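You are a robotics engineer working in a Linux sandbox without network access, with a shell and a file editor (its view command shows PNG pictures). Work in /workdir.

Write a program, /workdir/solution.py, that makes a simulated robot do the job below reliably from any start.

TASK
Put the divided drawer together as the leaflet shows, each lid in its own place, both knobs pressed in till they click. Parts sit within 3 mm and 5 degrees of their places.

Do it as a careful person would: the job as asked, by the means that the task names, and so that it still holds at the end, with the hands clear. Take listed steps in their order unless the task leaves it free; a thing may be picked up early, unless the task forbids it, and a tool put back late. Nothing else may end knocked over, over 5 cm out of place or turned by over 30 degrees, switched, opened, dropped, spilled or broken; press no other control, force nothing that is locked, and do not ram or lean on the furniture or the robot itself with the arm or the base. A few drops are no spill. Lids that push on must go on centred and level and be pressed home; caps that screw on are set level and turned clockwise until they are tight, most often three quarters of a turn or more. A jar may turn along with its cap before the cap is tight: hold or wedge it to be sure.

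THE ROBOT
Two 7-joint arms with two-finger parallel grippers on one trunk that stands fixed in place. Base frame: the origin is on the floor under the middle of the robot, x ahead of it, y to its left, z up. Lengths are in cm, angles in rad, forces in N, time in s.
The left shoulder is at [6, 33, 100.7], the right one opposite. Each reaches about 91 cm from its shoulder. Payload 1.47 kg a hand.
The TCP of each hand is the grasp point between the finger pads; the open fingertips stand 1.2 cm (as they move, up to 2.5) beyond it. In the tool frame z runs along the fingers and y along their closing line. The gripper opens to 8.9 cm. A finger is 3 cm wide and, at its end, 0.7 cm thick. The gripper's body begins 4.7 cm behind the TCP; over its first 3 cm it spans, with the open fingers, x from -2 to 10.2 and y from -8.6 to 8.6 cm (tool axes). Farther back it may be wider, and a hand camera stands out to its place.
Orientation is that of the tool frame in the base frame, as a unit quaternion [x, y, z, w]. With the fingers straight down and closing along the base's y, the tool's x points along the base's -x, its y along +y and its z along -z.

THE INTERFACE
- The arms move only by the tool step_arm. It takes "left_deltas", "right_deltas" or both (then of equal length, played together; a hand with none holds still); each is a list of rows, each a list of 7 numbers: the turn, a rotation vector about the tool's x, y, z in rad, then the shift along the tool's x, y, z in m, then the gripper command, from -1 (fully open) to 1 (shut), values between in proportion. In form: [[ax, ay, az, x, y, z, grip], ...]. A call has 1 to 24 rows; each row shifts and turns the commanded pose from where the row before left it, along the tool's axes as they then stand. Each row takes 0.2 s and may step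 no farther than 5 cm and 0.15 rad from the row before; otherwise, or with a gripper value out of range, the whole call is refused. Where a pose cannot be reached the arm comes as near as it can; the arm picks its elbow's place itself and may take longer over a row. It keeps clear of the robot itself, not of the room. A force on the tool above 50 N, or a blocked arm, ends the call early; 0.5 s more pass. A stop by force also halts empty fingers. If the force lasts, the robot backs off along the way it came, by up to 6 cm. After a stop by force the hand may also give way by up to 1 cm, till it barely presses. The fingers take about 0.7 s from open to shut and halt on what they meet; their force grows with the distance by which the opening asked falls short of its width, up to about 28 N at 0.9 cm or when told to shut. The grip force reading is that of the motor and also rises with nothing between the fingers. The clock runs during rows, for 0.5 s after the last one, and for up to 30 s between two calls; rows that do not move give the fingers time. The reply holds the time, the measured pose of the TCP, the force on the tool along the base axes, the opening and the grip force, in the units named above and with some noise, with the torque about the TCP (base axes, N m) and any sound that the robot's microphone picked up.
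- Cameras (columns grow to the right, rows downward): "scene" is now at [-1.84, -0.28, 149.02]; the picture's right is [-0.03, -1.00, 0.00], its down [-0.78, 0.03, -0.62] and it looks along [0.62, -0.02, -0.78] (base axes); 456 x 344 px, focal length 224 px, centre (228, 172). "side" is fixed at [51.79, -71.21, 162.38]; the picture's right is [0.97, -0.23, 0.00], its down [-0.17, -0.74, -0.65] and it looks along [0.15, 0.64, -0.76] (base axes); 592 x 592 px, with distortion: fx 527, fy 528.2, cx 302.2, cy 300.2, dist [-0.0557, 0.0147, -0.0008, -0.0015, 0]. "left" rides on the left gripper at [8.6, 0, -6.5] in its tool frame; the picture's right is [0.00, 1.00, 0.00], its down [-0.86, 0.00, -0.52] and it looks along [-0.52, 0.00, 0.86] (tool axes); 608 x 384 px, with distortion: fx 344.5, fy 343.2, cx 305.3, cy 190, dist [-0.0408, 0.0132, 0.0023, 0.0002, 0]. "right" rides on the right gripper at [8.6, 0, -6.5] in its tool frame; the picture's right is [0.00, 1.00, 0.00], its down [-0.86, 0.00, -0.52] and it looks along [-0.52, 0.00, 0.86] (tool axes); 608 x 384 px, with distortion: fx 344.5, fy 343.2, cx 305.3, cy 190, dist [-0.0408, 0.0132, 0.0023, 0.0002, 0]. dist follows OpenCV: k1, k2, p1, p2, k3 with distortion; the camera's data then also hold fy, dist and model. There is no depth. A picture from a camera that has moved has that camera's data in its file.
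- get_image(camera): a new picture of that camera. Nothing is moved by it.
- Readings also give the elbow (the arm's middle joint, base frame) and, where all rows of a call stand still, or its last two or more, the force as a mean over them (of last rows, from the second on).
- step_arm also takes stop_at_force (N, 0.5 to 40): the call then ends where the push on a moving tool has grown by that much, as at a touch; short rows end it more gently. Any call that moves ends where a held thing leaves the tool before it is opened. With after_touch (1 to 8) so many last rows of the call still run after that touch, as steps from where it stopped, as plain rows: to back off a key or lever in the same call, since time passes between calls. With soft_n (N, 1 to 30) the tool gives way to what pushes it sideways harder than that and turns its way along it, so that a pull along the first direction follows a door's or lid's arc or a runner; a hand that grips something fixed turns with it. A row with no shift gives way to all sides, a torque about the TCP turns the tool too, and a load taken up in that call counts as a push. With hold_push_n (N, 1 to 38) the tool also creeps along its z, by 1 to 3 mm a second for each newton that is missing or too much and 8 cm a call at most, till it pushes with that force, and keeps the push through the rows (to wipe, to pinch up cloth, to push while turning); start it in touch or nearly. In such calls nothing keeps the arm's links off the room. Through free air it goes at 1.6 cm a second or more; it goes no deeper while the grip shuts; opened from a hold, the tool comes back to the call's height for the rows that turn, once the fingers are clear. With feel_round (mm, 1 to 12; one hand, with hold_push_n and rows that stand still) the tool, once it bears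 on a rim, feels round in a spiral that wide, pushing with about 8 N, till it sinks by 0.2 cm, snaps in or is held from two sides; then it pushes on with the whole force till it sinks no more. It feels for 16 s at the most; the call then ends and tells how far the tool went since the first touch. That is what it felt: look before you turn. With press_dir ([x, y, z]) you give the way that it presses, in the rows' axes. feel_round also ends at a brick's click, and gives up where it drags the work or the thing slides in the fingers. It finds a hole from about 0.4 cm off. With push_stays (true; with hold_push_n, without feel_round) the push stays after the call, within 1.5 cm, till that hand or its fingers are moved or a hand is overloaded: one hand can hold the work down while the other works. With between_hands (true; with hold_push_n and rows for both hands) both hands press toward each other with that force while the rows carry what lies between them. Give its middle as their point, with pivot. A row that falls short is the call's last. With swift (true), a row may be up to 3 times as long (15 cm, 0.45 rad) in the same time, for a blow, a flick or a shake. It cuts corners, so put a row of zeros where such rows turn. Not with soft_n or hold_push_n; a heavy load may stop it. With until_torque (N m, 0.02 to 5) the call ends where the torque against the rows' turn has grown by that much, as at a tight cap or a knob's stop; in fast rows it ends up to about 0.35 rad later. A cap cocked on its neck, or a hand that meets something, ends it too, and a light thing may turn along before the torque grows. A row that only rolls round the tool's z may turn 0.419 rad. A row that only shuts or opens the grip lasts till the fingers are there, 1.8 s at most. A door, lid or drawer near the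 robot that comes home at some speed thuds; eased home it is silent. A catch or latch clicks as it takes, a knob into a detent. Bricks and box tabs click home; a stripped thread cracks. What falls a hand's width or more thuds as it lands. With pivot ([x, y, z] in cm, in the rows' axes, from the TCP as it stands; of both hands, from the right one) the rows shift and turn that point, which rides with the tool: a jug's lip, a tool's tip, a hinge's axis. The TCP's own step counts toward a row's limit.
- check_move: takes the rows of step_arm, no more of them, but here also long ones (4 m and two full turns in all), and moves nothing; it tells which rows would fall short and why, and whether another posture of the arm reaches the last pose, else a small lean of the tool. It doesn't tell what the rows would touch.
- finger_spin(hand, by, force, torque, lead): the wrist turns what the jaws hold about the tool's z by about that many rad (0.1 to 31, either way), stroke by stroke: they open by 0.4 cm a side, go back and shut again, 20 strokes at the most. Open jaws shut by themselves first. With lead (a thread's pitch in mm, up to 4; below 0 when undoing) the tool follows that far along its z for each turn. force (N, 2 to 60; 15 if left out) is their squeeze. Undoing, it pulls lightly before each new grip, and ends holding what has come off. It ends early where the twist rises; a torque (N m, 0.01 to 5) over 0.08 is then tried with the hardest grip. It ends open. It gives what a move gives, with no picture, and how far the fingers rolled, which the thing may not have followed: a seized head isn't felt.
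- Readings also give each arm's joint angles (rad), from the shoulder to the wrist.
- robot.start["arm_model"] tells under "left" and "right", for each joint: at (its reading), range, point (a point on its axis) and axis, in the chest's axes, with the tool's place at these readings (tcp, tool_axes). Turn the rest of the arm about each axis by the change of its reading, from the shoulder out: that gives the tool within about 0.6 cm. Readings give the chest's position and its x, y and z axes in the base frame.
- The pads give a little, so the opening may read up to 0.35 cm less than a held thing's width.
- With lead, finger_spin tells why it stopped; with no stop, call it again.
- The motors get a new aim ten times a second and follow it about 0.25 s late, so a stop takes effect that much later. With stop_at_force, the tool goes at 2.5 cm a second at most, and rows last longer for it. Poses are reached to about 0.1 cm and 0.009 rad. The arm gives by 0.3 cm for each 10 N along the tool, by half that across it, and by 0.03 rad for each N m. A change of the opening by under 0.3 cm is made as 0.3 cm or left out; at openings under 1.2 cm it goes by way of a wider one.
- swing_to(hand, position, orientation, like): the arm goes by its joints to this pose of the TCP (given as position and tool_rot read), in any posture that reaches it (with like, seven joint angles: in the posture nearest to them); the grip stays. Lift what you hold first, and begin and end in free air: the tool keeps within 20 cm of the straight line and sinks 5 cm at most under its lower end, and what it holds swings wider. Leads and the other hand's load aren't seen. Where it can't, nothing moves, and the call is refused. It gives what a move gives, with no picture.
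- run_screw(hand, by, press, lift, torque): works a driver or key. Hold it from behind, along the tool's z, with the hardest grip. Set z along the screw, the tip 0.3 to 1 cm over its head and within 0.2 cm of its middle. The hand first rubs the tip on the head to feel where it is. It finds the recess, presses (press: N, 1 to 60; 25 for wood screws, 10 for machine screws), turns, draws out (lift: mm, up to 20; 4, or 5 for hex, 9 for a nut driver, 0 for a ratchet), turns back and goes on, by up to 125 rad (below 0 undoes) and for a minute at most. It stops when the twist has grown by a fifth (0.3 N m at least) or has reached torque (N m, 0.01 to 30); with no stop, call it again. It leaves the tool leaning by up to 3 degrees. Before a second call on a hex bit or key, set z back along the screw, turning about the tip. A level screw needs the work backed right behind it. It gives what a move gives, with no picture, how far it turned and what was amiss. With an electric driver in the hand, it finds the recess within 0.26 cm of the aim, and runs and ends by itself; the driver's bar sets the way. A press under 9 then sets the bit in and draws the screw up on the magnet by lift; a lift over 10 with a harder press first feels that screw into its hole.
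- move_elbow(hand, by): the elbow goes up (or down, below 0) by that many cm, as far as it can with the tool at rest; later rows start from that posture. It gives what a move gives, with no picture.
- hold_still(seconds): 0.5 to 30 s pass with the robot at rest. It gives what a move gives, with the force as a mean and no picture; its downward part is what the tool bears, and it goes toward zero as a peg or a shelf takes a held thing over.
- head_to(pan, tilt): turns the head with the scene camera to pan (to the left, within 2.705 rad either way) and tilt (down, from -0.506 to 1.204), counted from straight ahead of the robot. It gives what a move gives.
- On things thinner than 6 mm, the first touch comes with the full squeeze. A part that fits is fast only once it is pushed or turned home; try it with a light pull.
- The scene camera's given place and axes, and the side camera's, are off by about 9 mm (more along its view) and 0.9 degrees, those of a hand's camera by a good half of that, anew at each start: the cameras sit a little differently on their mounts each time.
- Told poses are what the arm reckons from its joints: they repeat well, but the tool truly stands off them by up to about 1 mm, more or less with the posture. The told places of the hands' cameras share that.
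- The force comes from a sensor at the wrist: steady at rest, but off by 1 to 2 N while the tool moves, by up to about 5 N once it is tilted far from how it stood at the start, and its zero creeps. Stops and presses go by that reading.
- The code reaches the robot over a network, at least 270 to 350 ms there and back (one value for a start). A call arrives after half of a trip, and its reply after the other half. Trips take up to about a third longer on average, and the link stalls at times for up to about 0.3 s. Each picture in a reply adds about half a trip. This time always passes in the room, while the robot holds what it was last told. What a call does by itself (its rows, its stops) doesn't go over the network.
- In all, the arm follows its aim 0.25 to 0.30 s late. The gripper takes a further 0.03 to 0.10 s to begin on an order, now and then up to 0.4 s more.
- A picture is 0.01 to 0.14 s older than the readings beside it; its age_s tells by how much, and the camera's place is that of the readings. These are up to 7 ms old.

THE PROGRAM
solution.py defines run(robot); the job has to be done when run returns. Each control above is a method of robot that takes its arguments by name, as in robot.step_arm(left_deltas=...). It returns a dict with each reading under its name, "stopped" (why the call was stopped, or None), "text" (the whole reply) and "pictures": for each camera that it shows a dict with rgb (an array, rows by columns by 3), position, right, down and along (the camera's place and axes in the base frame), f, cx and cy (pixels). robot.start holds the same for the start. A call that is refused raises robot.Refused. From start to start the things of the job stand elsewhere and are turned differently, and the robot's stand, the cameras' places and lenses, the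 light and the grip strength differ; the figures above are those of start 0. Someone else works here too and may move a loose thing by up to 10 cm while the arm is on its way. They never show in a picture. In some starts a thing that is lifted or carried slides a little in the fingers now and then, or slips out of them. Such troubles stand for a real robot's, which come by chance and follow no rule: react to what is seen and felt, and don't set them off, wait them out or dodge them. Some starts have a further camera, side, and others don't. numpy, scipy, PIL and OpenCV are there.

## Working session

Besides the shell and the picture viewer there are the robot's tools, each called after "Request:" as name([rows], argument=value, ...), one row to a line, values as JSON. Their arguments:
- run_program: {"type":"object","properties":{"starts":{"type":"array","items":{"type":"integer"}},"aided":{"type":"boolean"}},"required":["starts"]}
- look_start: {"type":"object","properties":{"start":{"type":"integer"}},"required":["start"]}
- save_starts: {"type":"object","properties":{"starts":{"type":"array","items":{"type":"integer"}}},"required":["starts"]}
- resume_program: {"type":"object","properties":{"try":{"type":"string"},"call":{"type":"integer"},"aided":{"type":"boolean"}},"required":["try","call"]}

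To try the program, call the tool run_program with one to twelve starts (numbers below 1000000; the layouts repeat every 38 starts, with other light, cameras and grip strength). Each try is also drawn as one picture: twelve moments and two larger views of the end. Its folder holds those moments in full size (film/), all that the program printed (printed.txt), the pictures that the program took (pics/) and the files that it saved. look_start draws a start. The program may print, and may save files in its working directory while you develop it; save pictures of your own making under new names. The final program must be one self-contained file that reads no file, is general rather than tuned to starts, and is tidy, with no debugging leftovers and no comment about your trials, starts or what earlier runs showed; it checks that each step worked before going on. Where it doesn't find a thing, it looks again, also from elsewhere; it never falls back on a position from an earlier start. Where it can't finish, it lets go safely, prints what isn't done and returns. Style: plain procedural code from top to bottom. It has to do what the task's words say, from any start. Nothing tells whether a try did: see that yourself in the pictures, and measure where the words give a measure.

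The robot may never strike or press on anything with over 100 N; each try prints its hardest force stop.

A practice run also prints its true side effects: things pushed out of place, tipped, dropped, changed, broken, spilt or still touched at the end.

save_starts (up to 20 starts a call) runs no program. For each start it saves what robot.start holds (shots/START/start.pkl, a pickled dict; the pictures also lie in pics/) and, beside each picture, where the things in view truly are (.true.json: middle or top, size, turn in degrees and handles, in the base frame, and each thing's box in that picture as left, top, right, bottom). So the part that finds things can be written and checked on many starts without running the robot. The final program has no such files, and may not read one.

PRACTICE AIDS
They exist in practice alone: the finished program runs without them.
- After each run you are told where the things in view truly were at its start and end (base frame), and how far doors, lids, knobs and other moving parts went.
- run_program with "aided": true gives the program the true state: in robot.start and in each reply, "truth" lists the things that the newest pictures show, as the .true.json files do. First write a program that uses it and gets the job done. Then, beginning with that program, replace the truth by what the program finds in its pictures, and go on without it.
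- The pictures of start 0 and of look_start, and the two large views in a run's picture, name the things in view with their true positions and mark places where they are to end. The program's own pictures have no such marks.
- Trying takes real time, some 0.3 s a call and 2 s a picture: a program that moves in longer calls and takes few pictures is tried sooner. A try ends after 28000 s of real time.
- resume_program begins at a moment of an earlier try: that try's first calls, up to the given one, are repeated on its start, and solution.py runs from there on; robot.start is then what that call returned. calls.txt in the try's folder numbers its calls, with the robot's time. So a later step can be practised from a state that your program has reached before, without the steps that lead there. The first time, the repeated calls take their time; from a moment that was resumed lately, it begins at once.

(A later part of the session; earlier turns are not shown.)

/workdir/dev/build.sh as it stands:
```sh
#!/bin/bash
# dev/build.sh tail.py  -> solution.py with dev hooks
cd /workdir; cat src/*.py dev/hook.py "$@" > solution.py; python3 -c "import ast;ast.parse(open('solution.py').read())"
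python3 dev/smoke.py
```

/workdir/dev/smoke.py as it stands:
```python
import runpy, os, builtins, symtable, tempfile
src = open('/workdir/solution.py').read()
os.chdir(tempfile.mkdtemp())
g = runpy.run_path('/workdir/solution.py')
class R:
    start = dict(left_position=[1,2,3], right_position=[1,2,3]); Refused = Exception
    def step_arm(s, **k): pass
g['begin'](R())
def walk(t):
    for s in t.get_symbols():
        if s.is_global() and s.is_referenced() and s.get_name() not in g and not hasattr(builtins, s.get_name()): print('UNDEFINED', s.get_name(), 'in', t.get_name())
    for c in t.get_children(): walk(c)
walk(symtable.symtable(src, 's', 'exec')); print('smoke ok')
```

```bash
cd /workdir && cat src/70_assembly.py
```

```text
# ---------------------------------------------------------------- measuring the drawer
# A part that is in the drawer rides on the bottom, and has its "home" in the bottom's frame.

SIDES, ENDS = ("left side", "right side"), ("front", "back")
CLEAR = WALL_TOP + 1.6
RIMS = dict(back=[], front=[TAIL_TOP, FLOOR], long=[WALL_TOP],
            short=[WALL_TOP, FLOOR + DIVIDER_HEIGHT, FLOOR + DIVIDER_HEIGHT / 2])


def drawer_parts():
    return [job.things["bottom"]] + riders(job.things["bottom"])


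def is_placed(thing):
    return thing["parent"] is not None and thing["parent"] is job.things.get("bottom") and not thing.get("astray")


def seat(home, host_names):
    """Where a part belongs, going by the parts that are to hold it."""
    hosts = [job.things[name] for name in host_names]
    if len(hosts) == 1:
        return place(hosts[0]) @ inverse(hosts[0]["home"]) @ home
    spots = [[apply(inverse(host["home"]), home[:3, 3])[0], 0, host["model"]["high"][2]] for host in hosts]
    meant = np.array([apply(host["home"], spot) for host, spot in zip(hosts, spots)])
    found = np.array([apply(place(host), spot) for host, spot in zip(hosts, spots)])
    angles = [np.degrees(np.arctan2(*(pair[1] - pair[0])[1::-1])) for pair in (meant, found)]
    return shift(*found.mean(0)) @ turn(z=angles[1] - angles[0]) @ shift(*-meant.mean(0)) @ home


def drawer_play():
    bottom, *parts = drawer_parts()
    bottom["rest"] = level(bottom["T"], TABLE)
    return [(bottom, [0.5, 0.5, 0.15, 0.15, 0.15, 1.5])] + [(part, [0.12, 0.12, 0.02, 0.15, 0.05, 0.4]) for part in parts]


def drawer_support():
    parts = drawer_parts()
    return sum(part["support"] * part["seen"] for part in parts) / (sum(part["seen"] for part in parts) + 10)


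def drawer_views(hand, away):
    """Looks at the drawer from one side after the other."""
    centre = apply(job.things["bottom"]["T"], [MIDDLE, 0, 4])
    for yaw, lean in ((0, -15), (50, 5), (-50, -20), (0, 15)):
        yield from look_at(hand, centre, away, bearing(hand, centre) / 2 + yaw, lean)


def find_drawer():
    """Finds the drawer anew by the tops of its boards, in case it has been shifted."""
    bottom, *parts = drawer_parts()
    last, boards = level(bottom["T"], TABLE), [part for part in parts if is_board(part)]
    outlines = [face_outline(board["model"], board["T"], 8) for board in boards[:6]]
    outlines += [face_outline(bottom["model"])] * (len(boards) < 3)
    for view in drawer_views(nearer_hand(last[:3, 3]), 38):
        spots, yaws = around(last[:3, 3], 11, TABLE, 0.3), heading(last) + np.arange(-18, 19, 1.5)
        for _, bottom["T"] in search(view, outlines, spots, yaws, count=2):
            refine([view], drawer_parts(), drawer_play(), (6, 4, 3, 2))
            note("find drawer", _, tw(inverse(last) @ bottom["T"]), drawer_support())
            if drawer_support() > (0.55 if distance(bottom["T"], last) < 1 else 0.7):
                return
        bottom["T"] = last
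    raise Setback("the drawer was not found")


def sighting_pose(hand, target, spot):
    """A pose over the drawer, turned like the target, from which the camera sees the spot past the held part."""
    aside = np.sign(target[:3, 1] @ (SHOULDERS[hand] - target[:3, 3]))
    T = lifted(hand, target, CLEAR)
    eye, ray = apply(T, CAMERA_MOUNT[:3, 3]), T[:3, :3] @ [-0.4, -0.3 * aside, 1]
    T = shift(*(spot - eye - ray * (spot - eye)[2] / ray[2])) @ T
    T[0, 3] = max(T[0, 3], min(target[0, 3], job.things["holder"]["T"][0, 3] - 2))
    return lifted(hand, T, CLEAR)


def sight(hand, goal, spots):
    """Measures the drawer and the held part together, with the tool turned as it will be at the goal.

    Most errors of the camera and the arm then cancel.
    """
    thing, views = held_by(hand), []
    spots = sorted(apply(goal, spots), key=lambda spot: np.linalg.norm(spot - tool(hand)[:3, 3]))
    for _ in range(8):
        travel(hand, sighting_pose(hand, goal @ inverse(thing["T"]), spots[len(views)]), CLEAR, rest=3)
        views.append(look(hand))
        if follow_slide(views[-1], thing):
            views = []
        if len(views) == len(spots):
            break
    else:
        raise Setback(f"the {thing['name']} keeps sliding in the fingers")
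    before = [part["T"] for part in drawer_parts() + [thing]]
    free = [(thing, play_of(thing)), (job.mounts[hand], [0.003] * 3 + [0.005, 0.005, 0.1])]
    refine(views, drawer_parts() + [thing], drawer_play() + free, (9, 5, 3, 2))
    note("  sight", drawer_support(), tw(inverse(before[0]) @ drawer_parts()[0]["T"]), "held", tw(inverse(before[-1]) @ thing["T"]), thing["support"])
    if drawer_support() < 0.55:
        raise Setback("the drawer is not where it was")


def is_home(thing, hosts):
    """Whether each end of the thing's top was seen at its place, going by the nearest part that holds it."""
    low, high = thing["model"]["low"], thing["model"]["high"]
    allowed = [0.9 if "knob" in thing["name"] else 0.3 if thing["name"] == "back" else 0.5, 0.45, 0.3]
    offsets = []
    for end in np.array([[low[0], 0, high[2]], [high[0], 0, high[2]]]):
        host = min(hosts, key=lambda name: np.linalg.norm(job.things[name]["home"][:3, 3] - apply(thing["home"], end)))
        offsets.append(apply(inverse(seat(thing["home"], [host])) @ place(thing), end) - end)
    note("  inspect", thing["name"], np.round(offsets[0], 2), np.round(offsets[1], 2), thing["support"], thing["seen"], drawer_support(), tw(job.things["bottom"]["T"])[[0, 1, 5]])
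    return thing["support"] > 0.55 and (np.abs(offsets) < allowed).all()


def inspect(hand, thing, hosts):
    """Checks on a part that was just put in; if it is not at home, it counts as astray."""
    views = []
    spread = [0.1, 0.1, 0.4, 0.3, 1, 0.5] if is_board(thing) else [0.3, 0.3, 0.02, 0.3, 0.3, 2]
    for view in itertools.islice(drawer_views(hand, 30), 3):
        views.append(view)
        thing["T"] = thing["rest"] = inverse(place(thing["parent"])) @ seat(thing["home"], hosts)
        free = [entry for entry in drawer_play() if entry[0] is not thing] + [(thing, spread)]
        refine(views, drawer_parts(), free, (9, 5, 3, 2))
        if is_home(thing, hosts):
            thing["rest"] = thing["home"]
            return
    del thing["rest"]
    thing["astray"], thing["missing"] = True, thing["support"] < 0.55
    raise Setback(f"the {thing['name']} does not sit in its place")


# ---------------------------------------------------------------- closing the joints

def load(hand):
    """The force and the torque (N cm) on the tool, along the base's axes."""
    return np.r_[force(hand), 100 * np.array(job.reading[hand + "_wrist_torque"])]


def hover(hand, goal):
    """Brings the held part to the goal in free air, and makes sure that it has not slid on the way."""
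    thing = held_by(hand)
    for _ in range(3):
        travel(hand, goal @ inverse(thing["T"]), CLEAR, rest=3)
        if not follow_slide(look(hand), thing):
            return
    raise Setback(f"the {thing['name']} keeps sliding in the fingers")


def slide_on(hand, goal):
    """Stands a side on the table next to the bottom and slides its groove over the bottom's tongue."""
    thing = held_by(hand)
    inward = -np.sign(thing["home"][1, 3]) * goal[:3, 1] * [1, 1, 0]
    goal = goal @ shift(x=-0.12)
    hover(hand, shift(*(-0.9 * inward + [0, 0, 1.0])) @ goal)
    target = goal @ inverse(thing["T"])
    if not touch(hand, [0, 0, -1.9], 7) or tool(hand)[2, 3] - target[2, 3] > 0.8:
        raise Setback(f"the {thing['name']} does not stand on the table")
    note("  on table", tw(inverse(target) @ tool(hand)), load(hand))
    nudge(hand, 1.2 * inward, 0.93 * inward, pace=0.12)
    note("  slid", tw(inverse(target) @ tool(hand)), load(hand))


def sweep(hand, goal, push, tries):
    """Rubs a board that rests on a rim to and fro, across and then along, so that it drops in.

    If it bears on one end only, that end is swung about the other one.
    """
    start, half, width = tool(hand), held_by(hand)["model"]["high"][0], 0.24 + 0.07 * tries
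    bears = apply(inverse(goal), start[:3, 3])[0] - push[3:] @ goal[:3, 1] / max(push[2], 1.0)
    note("    bears", bears)
    if abs(bears) > 0.45 * half:
        pivot = goal @ shift(x=-np.sign(bears) * half)
        across = [pivot @ turn(z=np.degrees(side * width / (2 * half))) @ inverse(pivot) @ start for side in (1, -1)]
    else:
        across = [shift(*(side * width * goal[:3, 1])) @ start for side in (1, -1)]
    along = [shift(*(side * width * goal[:3, 0])) @ start for side in (1, -1)]
    if tries % 3 == 2:
        way = [start, across[0], along[0], across[1], along[1], across[0], start]
    else:
        way = [start, across[0], start, across[1], start, along[0], start, along[1], start]
    play(hand, [between(a, b, share) for a, b in zip(way, way[1:]) for share in (0.5, 1)], rest=3)


def start_tail(hand, goal, side, free):
    """Starts one of the back's tails in its slot.

    The loose side would follow any rubbing along the back, so a tail that catches is lifted and aimed anew.
    """
    thing, end = held_by(hand), np.sign(side["home"][1, 3])
    shoulder = np.array([end * INNER_WIDTH / 2, 0, 0])
    mouth = apply(seat(thing["home"], [side["name"]]), shoulder + [0, 0, WALL_TOP - FLOOR])
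    along, across = -end * goal[:3, 0], goal[:3, 1]

    def caught():
        push = load(hand) - free
        note("  tail", side["name"], apply(inverse(goal), apply(place(thing), shoulder)) - apply(inverse(goal), mouth), push)
        return -end * push[3:] @ across > 13

    for play_, aside in ((0.1, 0), (0.24, 0), (0, 0), (0.1, 0.15), (0.1, -0.15), (0.36, 0), (-0.12, 0), (0.24, 0.15), (0.24, -0.15)):
        for height in [0.35] + list(np.arange(0.12, -0.55, -0.13)):
            aim = mouth + play_ * along + aside * across + [0, 0, height]
            nudge(hand, aim - apply(place(thing), shoulder), rest=3)
            if height < 0.3 and caught():
                nudge(hand, 0.22 * across, -0.22 * across, [0, 0, 0], pace=0.11, rest=3)
                if caught():
                    break
        else:
            return
        nudge(hand, [0, 0, 0.3], rest=0)
    raise Setback(f"the back does not go into the {side['name']}")


def start_back(hand, goal):
    """Slants the back a little, so that its tails enter one after the other. Returns the load in free air."""
    sides = sorted((job.things[name] for name in SIDES), key=lambda side: -abs(apply(side["T"], [INNER_DEPTH / 2, 0, 0])[1]))
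    slant = 2.2 * np.sign(sides[0]["home"][1, 3])
    hover(hand, goal @ shift(z=WALL_TOP - FLOOR + 1.3) @ turn(y=slant))
    free = load(hand)
    for side in sides:
        start_tail(hand, goal, side, free)
    here = inverse(goal) @ place(held_by(hand))
    move(hand, goal @ shift(here[0, 3] / 2, 0, here[2, 3]) @ inverse(held_by(hand)["T"]), pace=0.1, rest=3)
    return free


def slide_down(hand, goal):
    """Lowers a board into its grooves, in short steps where its foot passes a rim.

    A few newtons on one end would turn a long board in the fingers, so each step is felt at rest.
    """
    thing = held_by(hand)
    rises = [rim - thing["home"][2, 3] for rim in RIMS[thing["name"].split()[0]]]
    if thing["name"] == "back":
        free = start_back(hand, goal)
    elif thing["name"] == "front":
        hover(hand, shift(*(-0.25 * goal[:3, 1] + [0, 0, WALL_TOP + 0.7])) @ goal)
        free, above = load(hand), shift(z=rises[0] + 0.5) @ goal @ inverse(thing["T"])
        go(hand, shift(*(-0.25 * goal[:3, 1])) @ above, above, pace=0.2, rest=3, stop_at_force=6)
    else:
        hover(hand, shift(z=rises[0] + 0.8) @ goal)
        free = load(hand)
    note("  over", tw(inverse(goal) @ place(thing)))
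    stuck_at, tries = np.inf, 0
    for _ in range(80):
        height, push = place(thing)[2, 3] - goal[2, 3], load(hand) - free
        if push[2] > 2 or np.linalg.norm(push[3:5]) > 14: note("  step", tw(inverse(goal) @ place(thing)), push)
        if push[2] < 3.5 and np.linalg.norm(push[3:5]) < 17:
            rise = max([rise for rise in rises if rise < height + 0.5] + [0])
            if height > rise + 1.1:
                if touch(hand, [0, 0, rise + 0.7 - height], 5, pace=0.25):
                    rises.append(place(thing)[2, 3] - goal[2, 3])
                play(hand, [], rest=2)
            else:
                nudge(hand, [0, 0, -0.17], rest=3)
            continue
        tries, stuck_at = tries + 1 if stuck_at - height < 0.3 else 0, height
        if height < 0.3 or height < 0.85 and tries == 2:
            return
        if tries == 6:
            break
        if tries == 0 and follow_slide(look(hand), thing):
            nudge(hand, [0, 0, 0.3], rest=3)
            continue
        if tries >= 2 and thing["name"] == "front" and height < FLOOR + 0.3:
            nudge(hand, -0.2 * goal[:3, 1], rest=0)
        sweep(hand, goal, push, tries)
    raise Setback(f"the {thing['name']} does not go down its grooves")


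def set_lid(hand, goal):
    thing = held_by(hand)
    hover(hand, shift(z=1.6) @ goal)
    landed = touch(hand, [0, 0, -2.3], 5)
    follow_slide(look(hand), thing)
    note("  lid", tw(inverse(goal) @ place(thing)), load(hand))
    if not landed or place(thing)[2, 3] > goal[2, 3] + 0.35:
        raise Setback(f"the {thing['name']} does not go into its cell")


def push_drawer_back():
    """Pushes the drawer by its front until the fingers have room at the knobs' holder.

    That also brings the front up against the bottom.
    """
    bottom, front = job.things["bottom"], job.things["front"]
    way = job.things["holder"]["T"][0, 3] + 1.0 - place(front)[0, 3]
    if way > 1.0:
        start = pinch(OPEN, apply(place(front), [0, -FRONT_WALL / 2 - 2.8, 2.5]), 0, 12)
        hand = nearer_hand(start[:3, 3])
        travel(hand, start, rest=0)
        nudge(hand, [way + 1.3, 0, 0], pace=0.4, stop_at_force=12)
        bottom["T"] = shift(x=tool(hand)[0, 3] - start[0, 3] - 1.3) @ bottom["T"]
        nudge(hand, [-1.5, 0, 0], pace=0.8, rest=0)
        find_drawer()
        if job.things["holder"]["T"][0, 3] - place(front)[0, 3] > 0.5:
            raise Setback("the drawer does not slide back")


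def set_knob(hand, goal):
    """Feels a knob's peg into its hole in short steps, since a few newtons push the drawer away.

    Where the peg catches, it is aimed anew the way that the hole's rim pushes it.
    """
    knob = held_by(hand)

    def feel(*aim):
        move(hand, goal @ shift(*aim) @ inverse(knob["T"]), pace=0.2, rest=3)
        return force(hand) @ goal[:3, :3]

    hover(hand, goal @ shift(-2.0))
    depth, end, aim = -1.5, -0.55, np.array([0, 0.07])
    free, blind = feel(depth, *aim), [(0, 0.15), (0, -0.3), (0.15, 0.15), (-0.3, 0), (0.15, 0.15)]
    while depth < end and blind:
        depth += 0.2
        push = feel(depth, *aim) - free
        note("  knob", depth, aim, tw(inverse(goal) @ place(knob))[:3], push)
        if -push[0] > 1.6:
            guide = np.linalg.norm(push[1:])
            aim = aim + (0.11 * push[1:] / guide if guide > 0.9 else blind[0])
            depth, end, blind = depth - 0.2, max(end, depth + 0.3), blind[1:]
            feel(depth - 0.05, *aim)
        else:
            aim = aim + 0.03 * push[1:]
    grasped = depth >= end and (feel(depth, aim[0] - 0.23, aim[1]) - feel(depth, aim[0] + 0.23, aim[1]))[1]
    note("  wiggle", grasped)
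    if grasped < 1.4:
        nudge(hand, -2.2 * goal[:3, 0], pace=0.3, rest=0)
        raise Setback(f"the {knob['name']} misses its hole")
    feel(depth + 0.75, *aim)
    note("  pushed", force(hand) @ goal[:3, :3] - free)
    job.things["bottom"]["T"] = shift(*((depth + 0.8) * goal[:3, 0])) @ job.things["bottom"]["T"]


def press_knob(knob):
    """Squeezes a knob till it clicks, with one finger on its head and the other inside the drawer.

    The fingers close a little behind its middle, so that they never draw the front off the bottom.
    """
    span = KNOB_COLLAR - KNOB_END + FRONT_WALL
    tips = apply(seat(knob["home"], ["front"]), [KNOB_END + span / 2 + 0.25, 0, -1.0])
    yaw = heading(job.things["bottom"]["T"])
    hand, target = max(((hand, pinch(span, tips, yaw + side)) for hand in free_hands() for side in (90, -90)),
                       key=lambda option: min(reach_left(*option), 8) + (option[0] == job.busy))
    set_opening(hand, span + 2.6)
    travel(hand, target)
    heard = []
    for width in (span + 0.8, span + 0.3, 0):
        set_opening(hand, width)
        heard.append(job.reading.get("heard"))
        play(hand, [], rest=3)
        heard.append(job.reading.get("heard"))
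        note("  squeeze", width, opening(hand), job.reading[hand + "_grasp_force"], force(hand), str(heard))
    set_opening(hand, span + 1.4)
    nudge(hand, [0, 0, 6], pace=1, rest=0)
    set_opening(hand, OPEN)
    if not any(sound in str(heard) for sound in ("snap", "click")):
        raise Setback(f"the {knob['name']} has not clicked")


# ---------------------------------------------------------------- putting the parts in

def steps():
    """The leaflet's steps 2 to 7: the parts, their homes in the drawer and the parts that hold them."""
    yield ["left side"], [shift(MIDDLE, (INNER_WIDTH + WALL) / 2)], ["bottom"]
    yield ["right side"], [shift(MIDDLE, -(INNER_WIDTH + WALL) / 2)], ["bottom"]
    yield ["back"], [shift(MIDDLE + (INNER_DEPTH + WALL) / 2, 0, FLOOR) @ turn(z=90)], SIDES
    yield ["front"], [shift(MIDDLE - (INNER_DEPTH + FRONT_WALL) / 2) @ turn(z=-90)], SIDES
    yield (["long divider 1", "long divider 2"],
           [shift(MIDDLE + x, 0, FLOOR) @ turn(z=yaw) for x in ROWS for yaw in (90, -90)], SIDES)
    for k, y in enumerate(COLUMNS[::-1]):
        yield [f"short divider {k + 1}"], [shift(MIDDLE, y, FLOOR) @ turn(z=yaw) for yaw in (0, 180)], ENDS
    for name, y in (("maple lid", 0), ("walnut lid", PITCH), ("cherry lid", -PITCH)):
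        yield [name], [shift(MIDDLE, y, FLOOR + DIVIDER_HEIGHT - LID_PLUG) @ turn(z=yaw) for yaw in range(0, 360, 90)], SIDES


def fetch(things, homes, hosts):
    """Takes the handiest of the parts, and gives it the handiest of the homes that are still free."""
    homes = [home for home in homes if all(distance(home, part["home"]) > 1 for part in drawer_parts() if is_placed(part))]
    goals = [seat(home, hosts) for home in homes]
    things = [thing for thing in things if thing.get("astray") or thing.get("missing") or thing["parent"] is None] or things
    for thing in things:
        thing["goals"] = goals
        find_part(thing)
    for _ in range(2):
        plans = [(plan, thing) for thing in things for plan in [plan_grasp(thing, goals, 7)] if plan]
        if plans or "knob" in things[0]["name"]:
            break
        set_aside(things[0], goals)
    if not plans:
        raise Setback(f"the {things[0]['name']} is out of reach")
    (_, hand, grasp, goal), thing = min(plans, key=lambda entry: entry[0][0])
    thing["home"] = next(home for home, other in zip(homes, goals) if other is goal)
    note("PUT", thing["name"], hand, _, tw(grasp), tw(thing["home"]))
    if job.busy == hand:
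        park(hand)
    take(hand, thing, grasp)
    thing["ready"] = True
    return thing


def put_in(names, homes, hosts):
    """Puts one of the named parts in its place and returns it. It may be in a hand from an earlier try."""
    clear_hands(names)
    things = [job.things[name] for name in names if not is_placed(job.things[name])]
    thing = next((thing for thing in things if thing["parent"] in HANDS), None) or fetch(things, homes, hosts)
    hand, name, low, high = thing["parent"], thing["name"], thing["model"]["low"], thing["model"]["high"]
    if "side" in name:
        spots, close = [[0, 0, FLOOR]], slide_on
    elif "lid" in name:
        spots, close = [[0, 0, 0]], set_lid
    elif "knob" in name:
        spots, close = [[KNOB_TIP, 0, WALL_TOP - HOLE_HEIGHT]], set_knob
    else:
        spots, close = [[low[0], 0, high[2]], [high[0], 0, high[2]]], slide_down
    sight(hand, seat(thing["home"], hosts), spots)
    thing["ready"] = "knob" in name
    close(hand, seat(thing["home"], hosts))
    let_go(hand, job.things["bottom"])
    inspect(hand, thing, hosts)
    return thing


def open_steps():
    return [step for step in steps() if not all(is_placed(job.things[name]) for name in step[0])]


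def put_next():
    put_in(*open_steps()[0])
```

```bash
cd /workdir && cp -r src /tmp/src_028 && dev/build.sh dev/r8.py && cat dev/l.sh
```

```text
UNDEFINED k in top
smoke ok
#!/bin/bash
# dev/l.sh RUN [from-pattern]
f=$(ls -d /workdir/runs/$1* | head -1)/log.txt
sed -n "/${2:-.}/,\$p" $f | grep -v "spot\|cal \|as much as was asked" | sed 's/  */ /g; s/\[ /[/g' | cut -c1-170
```

Request:
run_program(starts=[200,201,202,203,205,207,208])

```text
start 200: the program ran to its end; ended at 1769 s after 830 calls; force stops 0; side effects: none; picture: runs/028_start200/film.png
truly, at the start (base frame, cm): drawer bottom middle [70.2, 1.9, 74.5], turned -99.0 degrees; left drawer side middle [62.7, 23.5, 78.1], turned -90.0 degrees; right drawer side middle [65.7, -21.5, 78.1], turned -90.0 degrees; drawer back middle [62.0, 37.0, 77.6], turned 0.0 degrees; oak drawer front middle [62.0, 42.0, 78.1], turned 0.0 degrees; long divider middle [62.0, 32.5, 76.6], turned 0.0 degrees; long divider middle [62.0, 28.0, 76.6], turned 0.0 degrees; short divider middle [65.0, -26.0, 76.6], turned 0.0 degrees; short divider middle [65.0, -30.5, 76.6], turned 0.0 degrees; short divider middle [65.0, -35.0, 76.6], turned 0.0 degrees; short divider middle [65.0, -39.5, 76.6], turned 0.0 degrees; walnut lid middle [47.9, -33.2, 75.3], turned -73.0 degrees; maple lid middle [71.8, -48.8, 75.3], turned -16.0 degrees; cherry lid middle [53.9, -46.8, 75.3], turned 152.0 degrees; walnut knob middle [48.1, -12.9, 76.9], turned -90.0 degrees; walnut knob middle [48.1, -18.1, 76.9], turned -90.0 degrees
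truly, at the end (base frame, cm): drawer bottom middle [53.2, 7.1, 74.5], turned -87.0 degrees; left drawer side middle [52.1, 20.3, 77.5], turned -87.0 degrees; right drawer side middle [53.6, -6.2, 77.5], turned -87.0 degrees; drawer back middle [60.2, 7.5, 78.0], turned -87.0 degrees; oak drawer front middle [43.8, 6.6, 77.5], turned -87.0 degrees; long divider middle [54.8, 7.2, 77.0], turned -87.0 degrees; long divider middle [49.6, 6.9, 77.0], turned -87.0 degrees; short divider middle [51.8, 14.8, 77.0], turned 3.0 degrees; short divider middle [52.0, 9.7, 77.0], turned -177.0 degrees; short divider middle [52.3, 4.5, 77.0], turned 3.0 degrees; short divider middle [52.6, -0.7, 77.0], turned 3.0 degrees; walnut lid middle [50.1, -9.3, 75.7], turned 93.0 degrees; maple lid middle [52.2, 7.1, 79.6], turned 3.0 degrees; cherry lid middle [53.9, -46.8, 75.3], turned 152.0 degrees; walnut knob middle [48.1, -12.9, 76.9], turned -90.0 degrees; walnut knob middle [48.1, -18.1, 76.9], turned -90.0 degrees
Not finished: the walnut lid lies where it cannot be gripped. Not in place: left knob, right knob, walnut lid, cherry lid.

start 201: the program ran to its end; ended at 2009 s after 946 calls; force stops 0; side effects: none; picture: runs/028_start201/film.png
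truly, at the start (base frame, cm): drawer bottom middle [67.6, -5.8, 74.5], turned 93.0 degrees; left drawer side middle [62.7, 23.5, 78.1], turned -90.0 degrees; right drawer side middle [65.7, -21.5, 78.1], turned -90.0 degrees; drawer back middle [62.0, 37.0, 77.6], turned 0.0 degrees; oak drawer front middle [62.0, 42.0, 78.1], turned 0.0 degrees; long divider middle [62.0, 32.5, 76.6], turned 0.0 degrees; long divider middle [62.0, 28.0, 76.6], turned 0.0 degrees; short divider middle [65.0, -26.0, 76.6], turned 0.0 degrees; short divider middle [65.0, -30.5, 76.6], turned 0.0 degrees; short divider middle [65.0, -35.0, 76.6], turned 0.0 degrees; short divider middle [65.0, -39.5, 76.6], turned 0.0 degrees; walnut lid middle [49.5, -35.0, 75.3], turned 11.0 degrees; maple lid middle [50.9, -44.7, 75.3], turned -121.0 degrees; cherry lid middle [48.6, -4.3, 75.3], turned -118.0 degrees; walnut knob middle [48.1, -12.9, 76.9], turned -90.0 degrees; walnut knob middle [48.1, -18.1, 76.9], turned -90.0 degrees
truly, at the end (base frame, cm): drawer bottom middle [59.3, 6.1, 74.5], turned 89.0 degrees; left drawer side middle [59.7, 19.4, 77.5], turned -91.0 degrees; right drawer side middle [59.4, -7.1, 77.5], turned -91.0 degrees; drawer back middle [66.9, 6.1, 78.0], turned -91.0 degrees; oak drawer front middle [50.3, 6.2, 77.5], turned -91.0 degrees; long divider middle [61.4, 6.2, 77.0], turned -91.0 degrees; long divider middle [56.2, 6.2, 77.0], turned -91.0 degrees; short divider middle [58.9, 14.0, 77.0], turned 0.0 degrees; short divider middle [58.8, 8.8, 77.0], turned 0.0 degrees; short divider middle [58.8, 3.6, 77.0], turned 0.0 degrees; short divider middle [58.8, -1.6, 77.0], turned 0.0 degrees; walnut lid middle [58.9, 11.3, 79.6], turned 0.0 degrees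; maple lid middle [58.9, 6.1, 79.6], turned -91.0 degrees; cherry lid middle [58.8, 1.0, 79.6], turned 180.0 degrees; walnut knob middle [48.6, 1.1, 77.8], turned -91.0 degrees; walnut knob middle [48.7, 11.5, 77.8], turned -91.0 degrees
The drawer is put together.

start 202: the program ran to its end; ended at 1176 s after 442 calls; force stops 0; side effects: none; picture: runs/028_start202/film.png
truly, at the start (base frame, cm): drawer bottom middle [54.3, 15.6, 74.5], turned 6.0 degrees; left drawer side middle [47.7, 28.5, 78.1], turned -90.0 degrees; right drawer side middle [50.7, -16.5, 78.1], turned -90.0 degrees; drawer back middle [47.0, 42.0, 77.6], turned 0.0 degrees; oak drawer front middle [47.0, 47.0, 78.1], turned 0.0 degrees; long divider middle [47.0, 37.5, 76.6], turned 0.0 degrees; long divider middle [47.0, 33.0, 76.6], turned 0.0 degrees; short divider middle [50.0, -21.0, 76.6], turned 0.0 degrees; short divider middle [50.0, -25.5, 76.6], turned 0.0 degrees; short divider middle [50.0, -30.0, 76.6], turned 0.0 degrees; short divider middle [50.0, -34.5, 76.6], turned 0.0 degrees; walnut lid middle [35.5, -25.6, 75.3], turned 115.0 degrees; maple lid middle [35.7, -39.1, 75.3], turned 173.0 degrees; cherry lid middle [45.9, -47.2, 75.3], turned 149.0 degrees; walnut knob middle [33.1, -7.9, 76.9], turned -90.0 degrees; walnut knob middle [33.1, -13.1, 76.9], turned -90.0 degrees
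truly, at the end (base frame, cm): drawer bottom middle [38.4, 10.6, 74.5], turned -89.0 degrees; left drawer side middle [38.1, 23.9, 77.5], turned -88.0 degrees; right drawer side middle [38.7, -2.8, 77.5], turned -88.0 degrees; drawer back middle [48.1, 43.8, 77.8], turned 0.0 degrees; oak drawer front middle [47.0, 47.2, 78.2], turned 0.0 degrees; long divider middle [47.0, 37.5, 76.6], turned 0.0 degrees; long divider middle [47.0, 33.0, 76.6], turned 0.0 degrees; short divider middle [50.0, -21.0, 76.6], turned 0.0 degrees; short divider middle [50.0, -25.5, 76.6], turned 0.0 degrees; short divider middle [50.0, -30.0, 76.6], turned 0.0 degrees; short divider middle [50.0, -34.5, 76.6], turned 0.0 degrees; walnut lid middle [35.5, -25.6, 75.3], turned 115.0 degrees; maple lid middle [35.7, -39.1, 75.3], turned 173.0 degrees; cherry lid middle [45.9, -47.2, 75.3], turned 149.0 degrees; walnut knob middle [33.1, -7.9, 76.9], turned -90.0 degrees; walnut knob middle [33.1, -13.1, 76.9], turned -90.0 degrees
Not finished: the back was not found. Not in place: long divider 1, long divider 2, back, front, short divider 1, short divider 2, short divider 3, short divider 4, left knob, right knob, walnut lid, maple lid, cherry lid.

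start 203: the program ran to its end; ended at 1116 s after 451 calls; force stops 0; side effects: none; picture: runs/028_start203/film.png
truly, at the start (base frame, cm): drawer bottom middle [76.3, 5.4, 74.5], turned -71.0 degrees; left drawer side middle [67.7, 28.5, 78.1], turned -90.0 degrees; right drawer side middle [70.7, -16.5, 78.1], turned -90.0 degrees; drawer back middle [67.0, 42.0, 77.6], turned 0.0 degrees; oak drawer front middle [67.0, 47.0, 78.1], turned 0.0 degrees; long divider middle [67.0, 37.5, 76.6], turned 0.0 degrees; long divider middle [67.0, 33.0, 76.6], turned 0.0 degrees; short divider middle [70.0, -21.0, 76.6], turned 0.0 degrees; short divider middle [70.0, -25.5, 76.6], turned 0.0 degrees; short divider middle [70.0, -30.0, 76.6], turned 0.0 degrees; short divider middle [70.0, -34.5, 76.6], turned 0.0 degrees; walnut lid middle [55.6, -31.8, 75.3], turned 154.0 degrees; maple lid middle [60.8, -43.0, 75.3], turned -98.0 degrees; cherry lid middle [59.3, 16.0, 75.3], turned -84.0 degrees; walnut knob middle [53.1, -7.9, 76.9], turned -90.0 degrees; walnut knob middle [53.1, -13.1, 76.9], turned -90.0 degrees
truly, at the end (base frame, cm): drawer bottom middle [58.9, 10.3, 74.5], turned -89.0 degrees; left drawer side middle [58.9, 20.8, 75.5], turned -22.0 degrees; right drawer side middle [59.1, -3.0, 77.5], turned -89.0 degrees; drawer back middle [52.7, 52.4, 77.0], turned 0.0 degrees; oak drawer front middle [77.1, 47.0, 78.0], turned 1.0 degrees; long divider middle [67.0, 37.5, 76.6], turned 0.0 degrees; long divider middle [67.0, 33.1, 76.6], turned 0.0 degrees; short divider middle [70.0, -21.0, 76.6], turned 0.0 degrees; short divider middle [70.0, -25.5, 76.6], turned 0.0 degrees; short divider middle [70.0, -30.0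, 76.6], turned 0.0 degrees; short divider middle [70.0, -34.5, 76.6], turned 0.0 degrees; walnut lid middle [55.6, -31.8, 75.3], turned 154.0 degrees; maple lid middle [60.8, -43.0, 75.3], turned -98.0 degrees; cherry lid middle [55.8, -21.0, 75.3], turned -90.0 degrees; walnut knob middle [53.1, -7.9, 76.9], turned -90.0 degrees; walnut knob middle [53.1, -13.1, 76.9], turned -90.0 degrees
Not finished: the drawer was not found. Not in place: left side, long divider 1, long divider 2, back, front, short divider 1, short divider 2, short divider 3, short divider 4, left knob, right knob, walnut lid, maple lid, cherry lid.

start 205: the program ran to its end; ended at 1247 s after 537 calls; force stops 0; side effects: none; picture: runs/028_start205/film.png
truly, at the start (base frame, cm): drawer bottom middle [69.6, 3.7, 74.5], turned -95.0 degrees; left drawer side middle [62.7, 23.5, 78.1], turned -90.0 degrees; right drawer side middle [65.7, -21.5, 78.1], turned -90.0 degrees; drawer back middle [62.0, 37.0, 77.6], turned 0.0 degrees; oak drawer front middle [62.0, 42.0, 78.1], turned 0.0 degrees; long divider middle [62.0, 32.5, 76.6], turned 0.0 degrees; long divider middle [62.0, 28.0, 76.6], turned 0.0 degrees; short divider middle [65.0, -26.0, 76.6], turned 0.0 degrees; short divider middle [65.0, -30.5, 76.6], turned 0.0 degrees; short divider middle [65.0, -35.0, 76.6], turned 0.0 degrees; short divider middle [65.0, -39.5, 76.6], turned 0.0 degrees; walnut lid middle [46.2, -4.0, 75.3], turned -11.0 degrees; maple lid middle [63.4, -49.0, 75.3], turned -53.0 degrees; cherry lid middle [50.9, 4.0, 75.3], turned 153.0 degrees; walnut knob middle [48.1, -12.9, 76.9], turned -90.0 degrees; walnut knob middle [48.1, -18.1, 76.9], turned -90.0 degrees
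truly, at the end (base frame, cm): drawer bottom middle [53.2, 5.1, 74.5], turned -90.0 degrees; left drawer side middle [54.5, 19.7, 77.5], turned -101.0 degrees; right drawer side middle [52.1, -8.1, 77.5], turned -90.0 degrees; drawer back middle [60.6, 5.1, 78.0], turned -95.0 degrees; oak drawer front middle [49.8, 47.6, 77.5], turned 0.0 degrees; long divider middle [62.0, 32.5, 76.6], turned 0.0 degrees; long divider middle [62.0, 28.0, 76.6], turned 0.0 degrees; short divider middle [65.0, -26.0, 76.6], turned 0.0 degrees; short divider middle [65.0, -30.5, 76.6], turned 0.0 degrees; short divider middle [65.0, -35.0, 76.6], turned 0.0 degrees; short divider middle [65.0, -39.5, 76.6], turned 0.0 degrees; walnut lid middle [50.7, -26.0, 75.3], turned -91.0 degrees; maple lid middle [63.4, -49.0, 75.3], turned -53.0 degrees; cherry lid middle [52.1, -33.6, 75.3], turned 84.0 degrees; walnut knob middle [48.1, -13.0, 76.9], turned -88.0 degrees; walnut knob middle [48.1, -18.1, 76.9], turned -90.0 degrees
Not finished: the drawer was not found. Not in place: long divider 1, long divider 2, front, short divider 1, short divider 2, short divider 3, short divider 4, left knob, right knob, walnut lid, maple lid, cherry lid.

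start 207: the program ran to its end; ended at 2696 s after 1245 calls; force stops 0; side effects: none; picture: runs/028_start207/film.png
truly, at the start (base frame, cm): drawer bottom middle [55.5, 11.8, 74.5], turned -72.0 degrees; left drawer side middle [57.7, 38.5, 78.1], turned -90.0 degrees; right drawer side middle [60.7, -6.5, 78.1], turned -90.0 degrees; drawer back middle [57.0, 52.0, 77.6], turned 0.0 degrees; oak drawer front middle [57.0, 57.0, 78.1], turned 0.0 degrees; long divider middle [57.0, 47.5, 76.6], turned 0.0 degrees; long divider middle [57.0, 43.0, 76.6], turned 0.0 degrees; short divider middle [60.0, -11.0, 76.6], turned 0.0 degrees; short divider middle [60.0, -15.5, 76.6], turned 0.0 degrees; short divider middle [60.0, -20.0, 76.6], turned 0.0 degrees; short divider middle [60.0, -24.5, 76.6], turned 0.0 degrees; walnut lid middle [47.4, -18.4, 75.3], turned 173.0 degrees; maple lid middle [61.9, -38.6, 75.3], turned -11.0 degrees; cherry lid middle [40.3, -11.8, 75.3], turned -95.0 degrees; walnut knob middle [43.1, 2.1, 76.9], turned -90.0 degrees; walnut knob middle [43.1, -3.1, 76.9], turned -90.0 degrees
truly, at the end (base frame, cm): drawer bottom middle [54.6, 20.3, 74.5], turned -90.0 degrees; left drawer side middle [54.9, 33.6, 77.5], turned -90.0 degrees; right drawer side middle [54.8, 7.1, 77.5], turned -90.0 degrees; drawer back middle [62.2, 20.3, 78.0], turned -90.0 degrees; oak drawer front middle [45.6, 20.4, 77.5], turned -90.0 degrees; long divider middle [56.7, 20.3, 77.0], turned 90.0 degrees; long divider middle [51.5, 20.3, 77.0], turned -90.0 degrees; short divider middle [54.2, 28.1, 77.0], turned 180.0 degrees; short divider middle [54.1, 22.9, 77.0], turned 0.0 degrees; short divider middle [54.1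, 17.7, 77.0], turned 180.0 degrees; short divider middle [54.1, 12.5, 77.0], turned 0.0 degrees; walnut lid middle [54.2, 25.5, 79.6], turned 180.0 degrees; maple lid middle [54.1, 20.3, 79.6], turned 0.0 degrees; cherry lid middle [54.1, 15.1, 79.6], turned 0.0 degrees; walnut knob middle [43.9, 25.6, 77.8], turned -90.0 degrees; walnut knob middle [43.9, 15.2, 77.8], turned -90.0 degrees
The drawer is put together.

start 208: the program ran to its end; ended at 2099 s after 982 calls; force stops 0; side effects: none; picture: runs/028_start208/film.png
truly, at the start (base frame, cm): drawer bottom middle [59.6, 7.5, 74.5], turned 155.0 degrees; left drawer side middle [62.7, 23.5, 78.1], turned -90.0 degrees; right drawer side middle [65.7, -21.5, 78.1], turned -90.0 degrees; drawer back middle [62.0, 37.0, 77.6], turned 0.0 degrees; oak drawer front middle [62.0, 42.0, 78.1], turned 0.0 degrees; long divider middle [62.0, 32.5, 76.6], turned 0.0 degrees; long divider middle [62.0, 28.0, 76.6], turned 0.0 degrees; short divider middle [65.0, -26.0, 76.6], turned 0.0 degrees; short divider middle [65.0, -30.5, 76.6], turned 0.0 degrees; short divider middle [65.0, -35.0, 76.6], turned 0.0 degrees; short divider middle [65.0, -39.5, 76.6], turned 0.0 degrees; walnut lid middle [68.2, -53.6, 75.3], turned 86.0 degrees; maple lid middle [48.6, -38.3, 75.3], turned 24.0 degrees; cherry lid middle [50.8, -25.9, 75.3], turned -156.0 degrees; walnut knob middle [48.1, -12.9, 76.9], turned -90.0 degrees; walnut knob middle [48.1, -18.1, 76.9], turned -90.0 degrees
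truly, at the end (base frame, cm): drawer bottom middle [59.1, 6.6, 74.5], turned 90.0 degrees; left drawer side middle [59.4, 19.9, 77.5], turned -90.0 degrees; right drawer side middle [59.3, -6.6, 77.5], turned -90.0 degrees; drawer back middle [66.7, 6.6, 78.0], turned -90.0 degrees; oak drawer front middle [50.1, 6.7, 77.5], turned -90.0 degrees; long divider middle [61.3, 6.6, 77.0], turned -90.0 degrees; long divider middle [56.1, 6.6, 77.0], turned -90.0 degrees; short divider middle [58.7, 14.4, 77.0], turned 0.0 degrees; short divider middle [58.6, 9.2, 77.0], turned 0.0 degrees; short divider middle [58.6, 4.0, 77.0], turned 0.0 degrees; short divider middle [58.6, -1.2, 77.0], turned 0.0 degrees; walnut lid middle [58.7, 11.9, 79.6], turned 90.0 degrees; maple lid middle [58.7, 6.6, 79.6], turned 0.0 degrees; cherry lid middle [58.6, 1.4, 79.6], turned -180.0 degrees; walnut knob middle [48.4, 1.5, 77.8], turned -90.0 degrees; walnut knob middle [48.5, 11.9, 77.8], turned -90.0 degrees
The drawer is put together.
```

```bash
cd /workdir && for s in 200 202 203 205; do echo == $s; dev/l.sh 028_start$s | grep -E "DROPP|FOUND|SETBACK|STAND|DRAW|HAND|PUT DOWN|SLID|PUT " | cut -c1-150 | tail -28; done
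```

```text
== 200
[480] SETBACK the right arm was stopped: stopped in row 14 (right hand): the held thing left the tool; the commanded pose is now the measured one
[491] FOUND short divider 2 [60.899 -7.616 81.251 -89.519 6.326 -6.393] from [56.967 3.152 82.741 -0.344 -0.337 1.375]
[491] STAND UP short divider 2 left 4.0 [3.275 -1.389 2. -90. -0. -0. ]
[501] HAND OVER left [52.407 1.337 93.586 -15.539 57.991 -140.001] [3.256 -1.405 2. -90. 0.332 -0.332] [-2.807 -0. 3.967 0. 180. 0. ] 9.21 8.399
[516] PUT DOWN short divider 2 right [62.42 -12.506 74. 0. 0. 180. ]
[529] FOUND short divider 2 [62.386 -12.306 74.516 0.168 0.045 -179.864] from [62.436 -12.434 74. 0. 0. 179.999]
[533] PUT short divider 2 right 0.331 [-0. -0. 3.167 0. 180. 0. ] [-0.55 2.6 1. 0. 0. 180. ]
[594] PUT short divider 3 right 0.297 [0. 0. 3.167 180. 0. 0. ] [-0.55 -2.6 1. 0. 0. 0. ]
[654] PUT short divider 4 right 0.262 [0. 0. 3.167 180. 0. 0. ] [-0.55 -7.8 1. 0. 0. 0. ]
[668] DROPPED short divider 4 [65.03 -36.684 82.64 0.114 0.257 0.573]
[669] SETBACK the right arm was stopped: the held thing left the tool
[679] FOUND short divider 4 [65.117 -39.414 75.056 0.387 -0.133 0.22 ] from [65.03 -36.644 82.65 0.114 0.257 0.573]
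[679] STAND UP short divider 4 right 0.6 [0. 0. 3.467 180. 0. 0. ]
[690] PUT DOWN short divider 4 right [62.42 -12.506 74. 0. 0. 0. ]
[703] FOUND short divider 4 [62.466 -12.285 74.54 0.089 -0.183 0.358] from [62.422 -12.43 74. 0. 0. 0.115]
[707] PUT short divider 4 right 0.264 [0. 0. 3.167 180. 0. 0. ] [-0.55 -7.8 1. 0. 0. 0. ]
[771] PUT maple lid right 0.311 [0. -0. 3.844 127.279 -127.279 -0. ] [-0.55 0. 4.3 0. 0. 90. ]
[796] PUT walnut lid right 0.343 [0. 0. 3.844 180. 0. 0. ] [-0.55 5.2 4.3 0. 0. 0. ]
[810] DROPPED walnut lid [49.39 -2.499 82.618 -0.001 0.336 6.845]
[811] SETBACK the right arm was stopped: the held thing left the tool
[826] FOUND walnut lid [50.166 -9.118 75.148 -48.481 -0.098 2.201] from [49.39 -2.519 82.618 -0.001 0.336 6.845]
[826] SETBACK the walnut lid lies where it cannot be gripped
[830] SETBACK the walnut lid lies where it cannot be gripped
[830] SETBACK the walnut lid lies where it cannot be gripped
[830] SETBACK the walnut lid lies where it cannot be gripped
[830] SETBACK the walnut lid lies where it cannot be gripped
[830] SETBACK the walnut lid lies where it cannot be gripped
[830] SETBACK the walnut lid lies where it cannot be gripped
== 202
[129] DROPPED left side [38.978 29.167 82.562 -0.113 -0.381 0.917]
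[130] SETBACK the left arm was stopped: the held thing left the tool
[140] FOUND left side [43.368 28.833 77.178 103.145 0.47 0.612] from [38.998 29.164 82.562 -0.113 -0.381 1.146]
[140] STAND UP left side right 7.0 [5.38 0.597 3.5 90. 0. 0. ]
[153] HAND OVER right [38.599 -4.069 92.525 21.697 52.382 126.462] [5.434 0.595 3.5 90. 0.172 0.172] [-0.275 -0. 6.989 0. 180. 0. ] 9.84 16.032
[168] PUT DOWN left side left [47.53 -7.475 74. 0. 0. 0. ]
[183] FOUND left side [47.6 -7.425 74.045 0.43 -0.114 0.229] from [47.639 -7.489 74. 0. -0. -0.23 ]
[185] PUT left side left 0.366 [0.7 0. 6.189 180. 0. 0. ] [-0.55 13.25 0. 0. 0. 0. ]
[209] PUT right side right 0.343 [0.7 0. 6.189 180. 0. 0. ] [-0.55 -13.25 0. 0. 0. 0. ]
[225] DROPPED right side [37.967 -3.724 75.054 -0.365 0.016 1.276]
[226] SETBACK the right arm was stopped: the held thing left the tool
[233] PUT DOWN right side right [47.53 -7.475 74. 0. 0. 0. ]
[248] FOUND right side [47.504 -7.429 74.035 0.132 -0.148 0.117] from [47.595 -7.448 74. 0. 0. 0.016]
[248] PUT right side right 0.343 [0.7 0. 6.189 180. 0. 0. ] [-0.55 -13.25 0. 0. 0. 0. ]
[272] PUT back left 0.495 [-0. -0. 5.189 0. 180. 0. ] [7.5 0. 1. 0. 0. 90. ]
[285] DROPPED back [47.107 37.774 82.601 -0.203 0.485 154.457]
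[286] SETBACK the left arm was stopped: the held thing left the tool
[296] FOUND back [47.741 41.51 75.879 -0.051 72.75 164.447] from [47.097 37.784 82.601 -0.203 0.485 154.457]
[296] DRAW OUT back left [5. -0.013 0. ]
[310] FOUND back [47.99 41.529 75.823 -0.092 73.319 164.143] from [52.741 41.497 75.879 -0.051 72.75 164.447]
[310] DRAW OUT back left [5. -0.016 0. ]
[330] SETBACK the back was not found
[348] SETBACK the back was not found
[366] SETBACK the back was not found
[384] SETBACK the back was not found
[402] SETBACK the back was not found
[420] SETBACK the back was not found
[438] SETBACK the back was not found
== 203
[132] PUT left side left 0.094 [0.7 0. 6.189 180. 0. 0. ] [-0.55 13.25 0. 0. 0. 0. ]
[148] DROPPED left side [57.99 24.372 79.385 0.228 -0.254 0.466]
[149] SETBACK the left arm was stopped: the held thing left the tool
[159] FOUND left side [57.25 23.814 76.048 -89.036 -2.903 -14.097] from [57.98 24.382 79.375 0.228 -0.254 0.466]
[159] STAND UP left side left 7.0 [5.38 -0.597 3.5 -90. -0. -0. ]
[170] HAND OVER left [60.624 -12.76 92.525 -8.36 63.501 -153.306] [5.439 -0.668 3.5 -90. -0.224 0.224] [-0.275 -0. 6.989 0. 180. 0. ] 6.83 8.992
[186] PUT DOWN left side right [67.595 -7.626 74. 0. 0. 180. ]
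[199] FOUND left side [67.7 -7.574 74.096 -0.183 -0.049 179.919] from [67.645 -7.577 74. 0. 0. 179.771]
[201] PUT left side left 2.976 [0.817 0. 6.181 179.562 0. -12.556] [-0.55 13.25 0. 0. 0. 0. ]
[227] PUT right side right 0.236 [0.7 0. 6.189 180. 0. 0. ] [-0.55 -13.25 0. 0. 0. 0. ]
[243] DROPPED right side [58.484 -4.106 74.938 0.114 -0.178 0.69 ]
[244] SETBACK the right arm was stopped: the held thing left the tool
[251] PUT DOWN right side right [67.595 -7.626 74. 0. 0. 0. ]
[265] FOUND right side [67.707 -7.563 74.083 0.107 -0.112 0.15 ] from [67.702 -7.587 74. -0. -0. 0.117]
[265] PUT right side right 0.236 [0.7 0. 6.189 180. 0. 0. ] [-0.55 -13.25 0. 0. 0. 0. ]
[289] PUT back left 0.571 [-0. -0. 5.189 0. 180. 0. ] [7.5 0. 1. 0. 0. 90. ]
[304] DROPPED back [62.219 20.15 82.605 0.221 0.29 90.648]
[305] SETBACK the left arm was stopped: the held thing left the tool
[320] SLID back [-0.022 -0.036 -0.399 0.004 -0.054 0.046]
[324] SLID back [-0.033 0.023 -0.325 -0.002 -0.056 -0.009]
[357] SETBACK the back does not go down its grooves
[369] SETBACK the left side does not sit in its place
[379] SETBACK the drawer was not found
[393] SETBACK the drawer was not found
[407] SETBACK the drawer was not found
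[421] SETBACK the drawer was not found
[435] SETBACK the drawer was not found
[441] PUT DOWN back left [61.595 52.374 74. 0. 0. 180. ]
== 205
[193] PUT back left 0.516 [-0. -0. 5.189 0. 180. 0. ] [7.5 0. 1. 0. 0. 90. ]
[208] DROPPED back [56.921 11.566 82.555 -0.03 0.027 91.135]
[209] SETBACK the left arm was stopped: the held thing left the tool
[219] SETBACK the left side does not sit in its place
[231] PUT DOWN back left [56.529 47.47 74. 0. 0. 180. ]
[234] SETBACK the left arm was stopped: stopped in row 4 (left hand): the held thing left the tool; the commanded pose is now the measured one
[244] FOUND back [55.087 44.179 76.597 4.315 -145.993 -102.266] from [56.539 47.44 83.955 -0.132 0. 179.885]
[244] STAND UP back left 6.0 [-2.975 1.863 3. 0. 127.279 -127.279]
[255] HAND OVER left [52.046 1.882 92.879 43.946 11.775 28.428] [-2.925 1.845 3. -0.292 -127.148 127.148] [2.746 0. 5.989 180. 0. 0. ] 9.054 8.124
[270] PUT DOWN back right [43.029 -26.03 74. 0. 0. 90. ]
[282] FOUND back [42.966 -26.084 74.074 1.006 1.324 90.081] from [43.132 -26.025 74. -0. 0. 89.838]
[299] FOUND left side [52.63 18.177 74.501 -51.706 -0.526 0.436] from [52.476 19.68 74.1 -1.172 -0.771 2.5 ]
[299] STAND UP left side left 1.1 [-7.1 0. 7.889 180. 0. 0. ]
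[310] PUT DOWN left side left [62.529 -12.53 74. 0. 0. 0. ]
[324] FOUND left side [62.575 -12.557 74.144 0.149 -0.088 -0.192] from [62.586 -12.532 74. -0. -0. -0.345]
[324] PUT left side right 1.405 [0.583 0. 6.181 179.562 -0. 12.556] [-0.55 13.25 0. 0. 0. 0. ]
[348] PUT back left 0.62 [-0. -0. 5.189 0. 180. 0. ] [7.5 0. 1. 0. 0. 90. ]
[395] PUT front left 0.441 [0. 0. 6.2 180. 0. 0. ] [-8.95 0. 0. 0. 0. -90. ]
[410] DROPPED front [44.58 16.35 82.5 0.021 0.021 -89.028]
[411] SETBACK the left arm was stopped: the held thing left the tool
[421] SETBACK the drawer is not where it was
[455] SETBACK the front does not go down its grooves
[465] SETBACK the drawer was not found
[479] SETBACK the drawer was not found
[493] SETBACK the drawer was not found
[507] SETBACK the drawer was not found
[521] SETBACK the drawer was not found
[527] PUT DOWN front left [58.029 47.47 74. 0. 0. 0. ]
```

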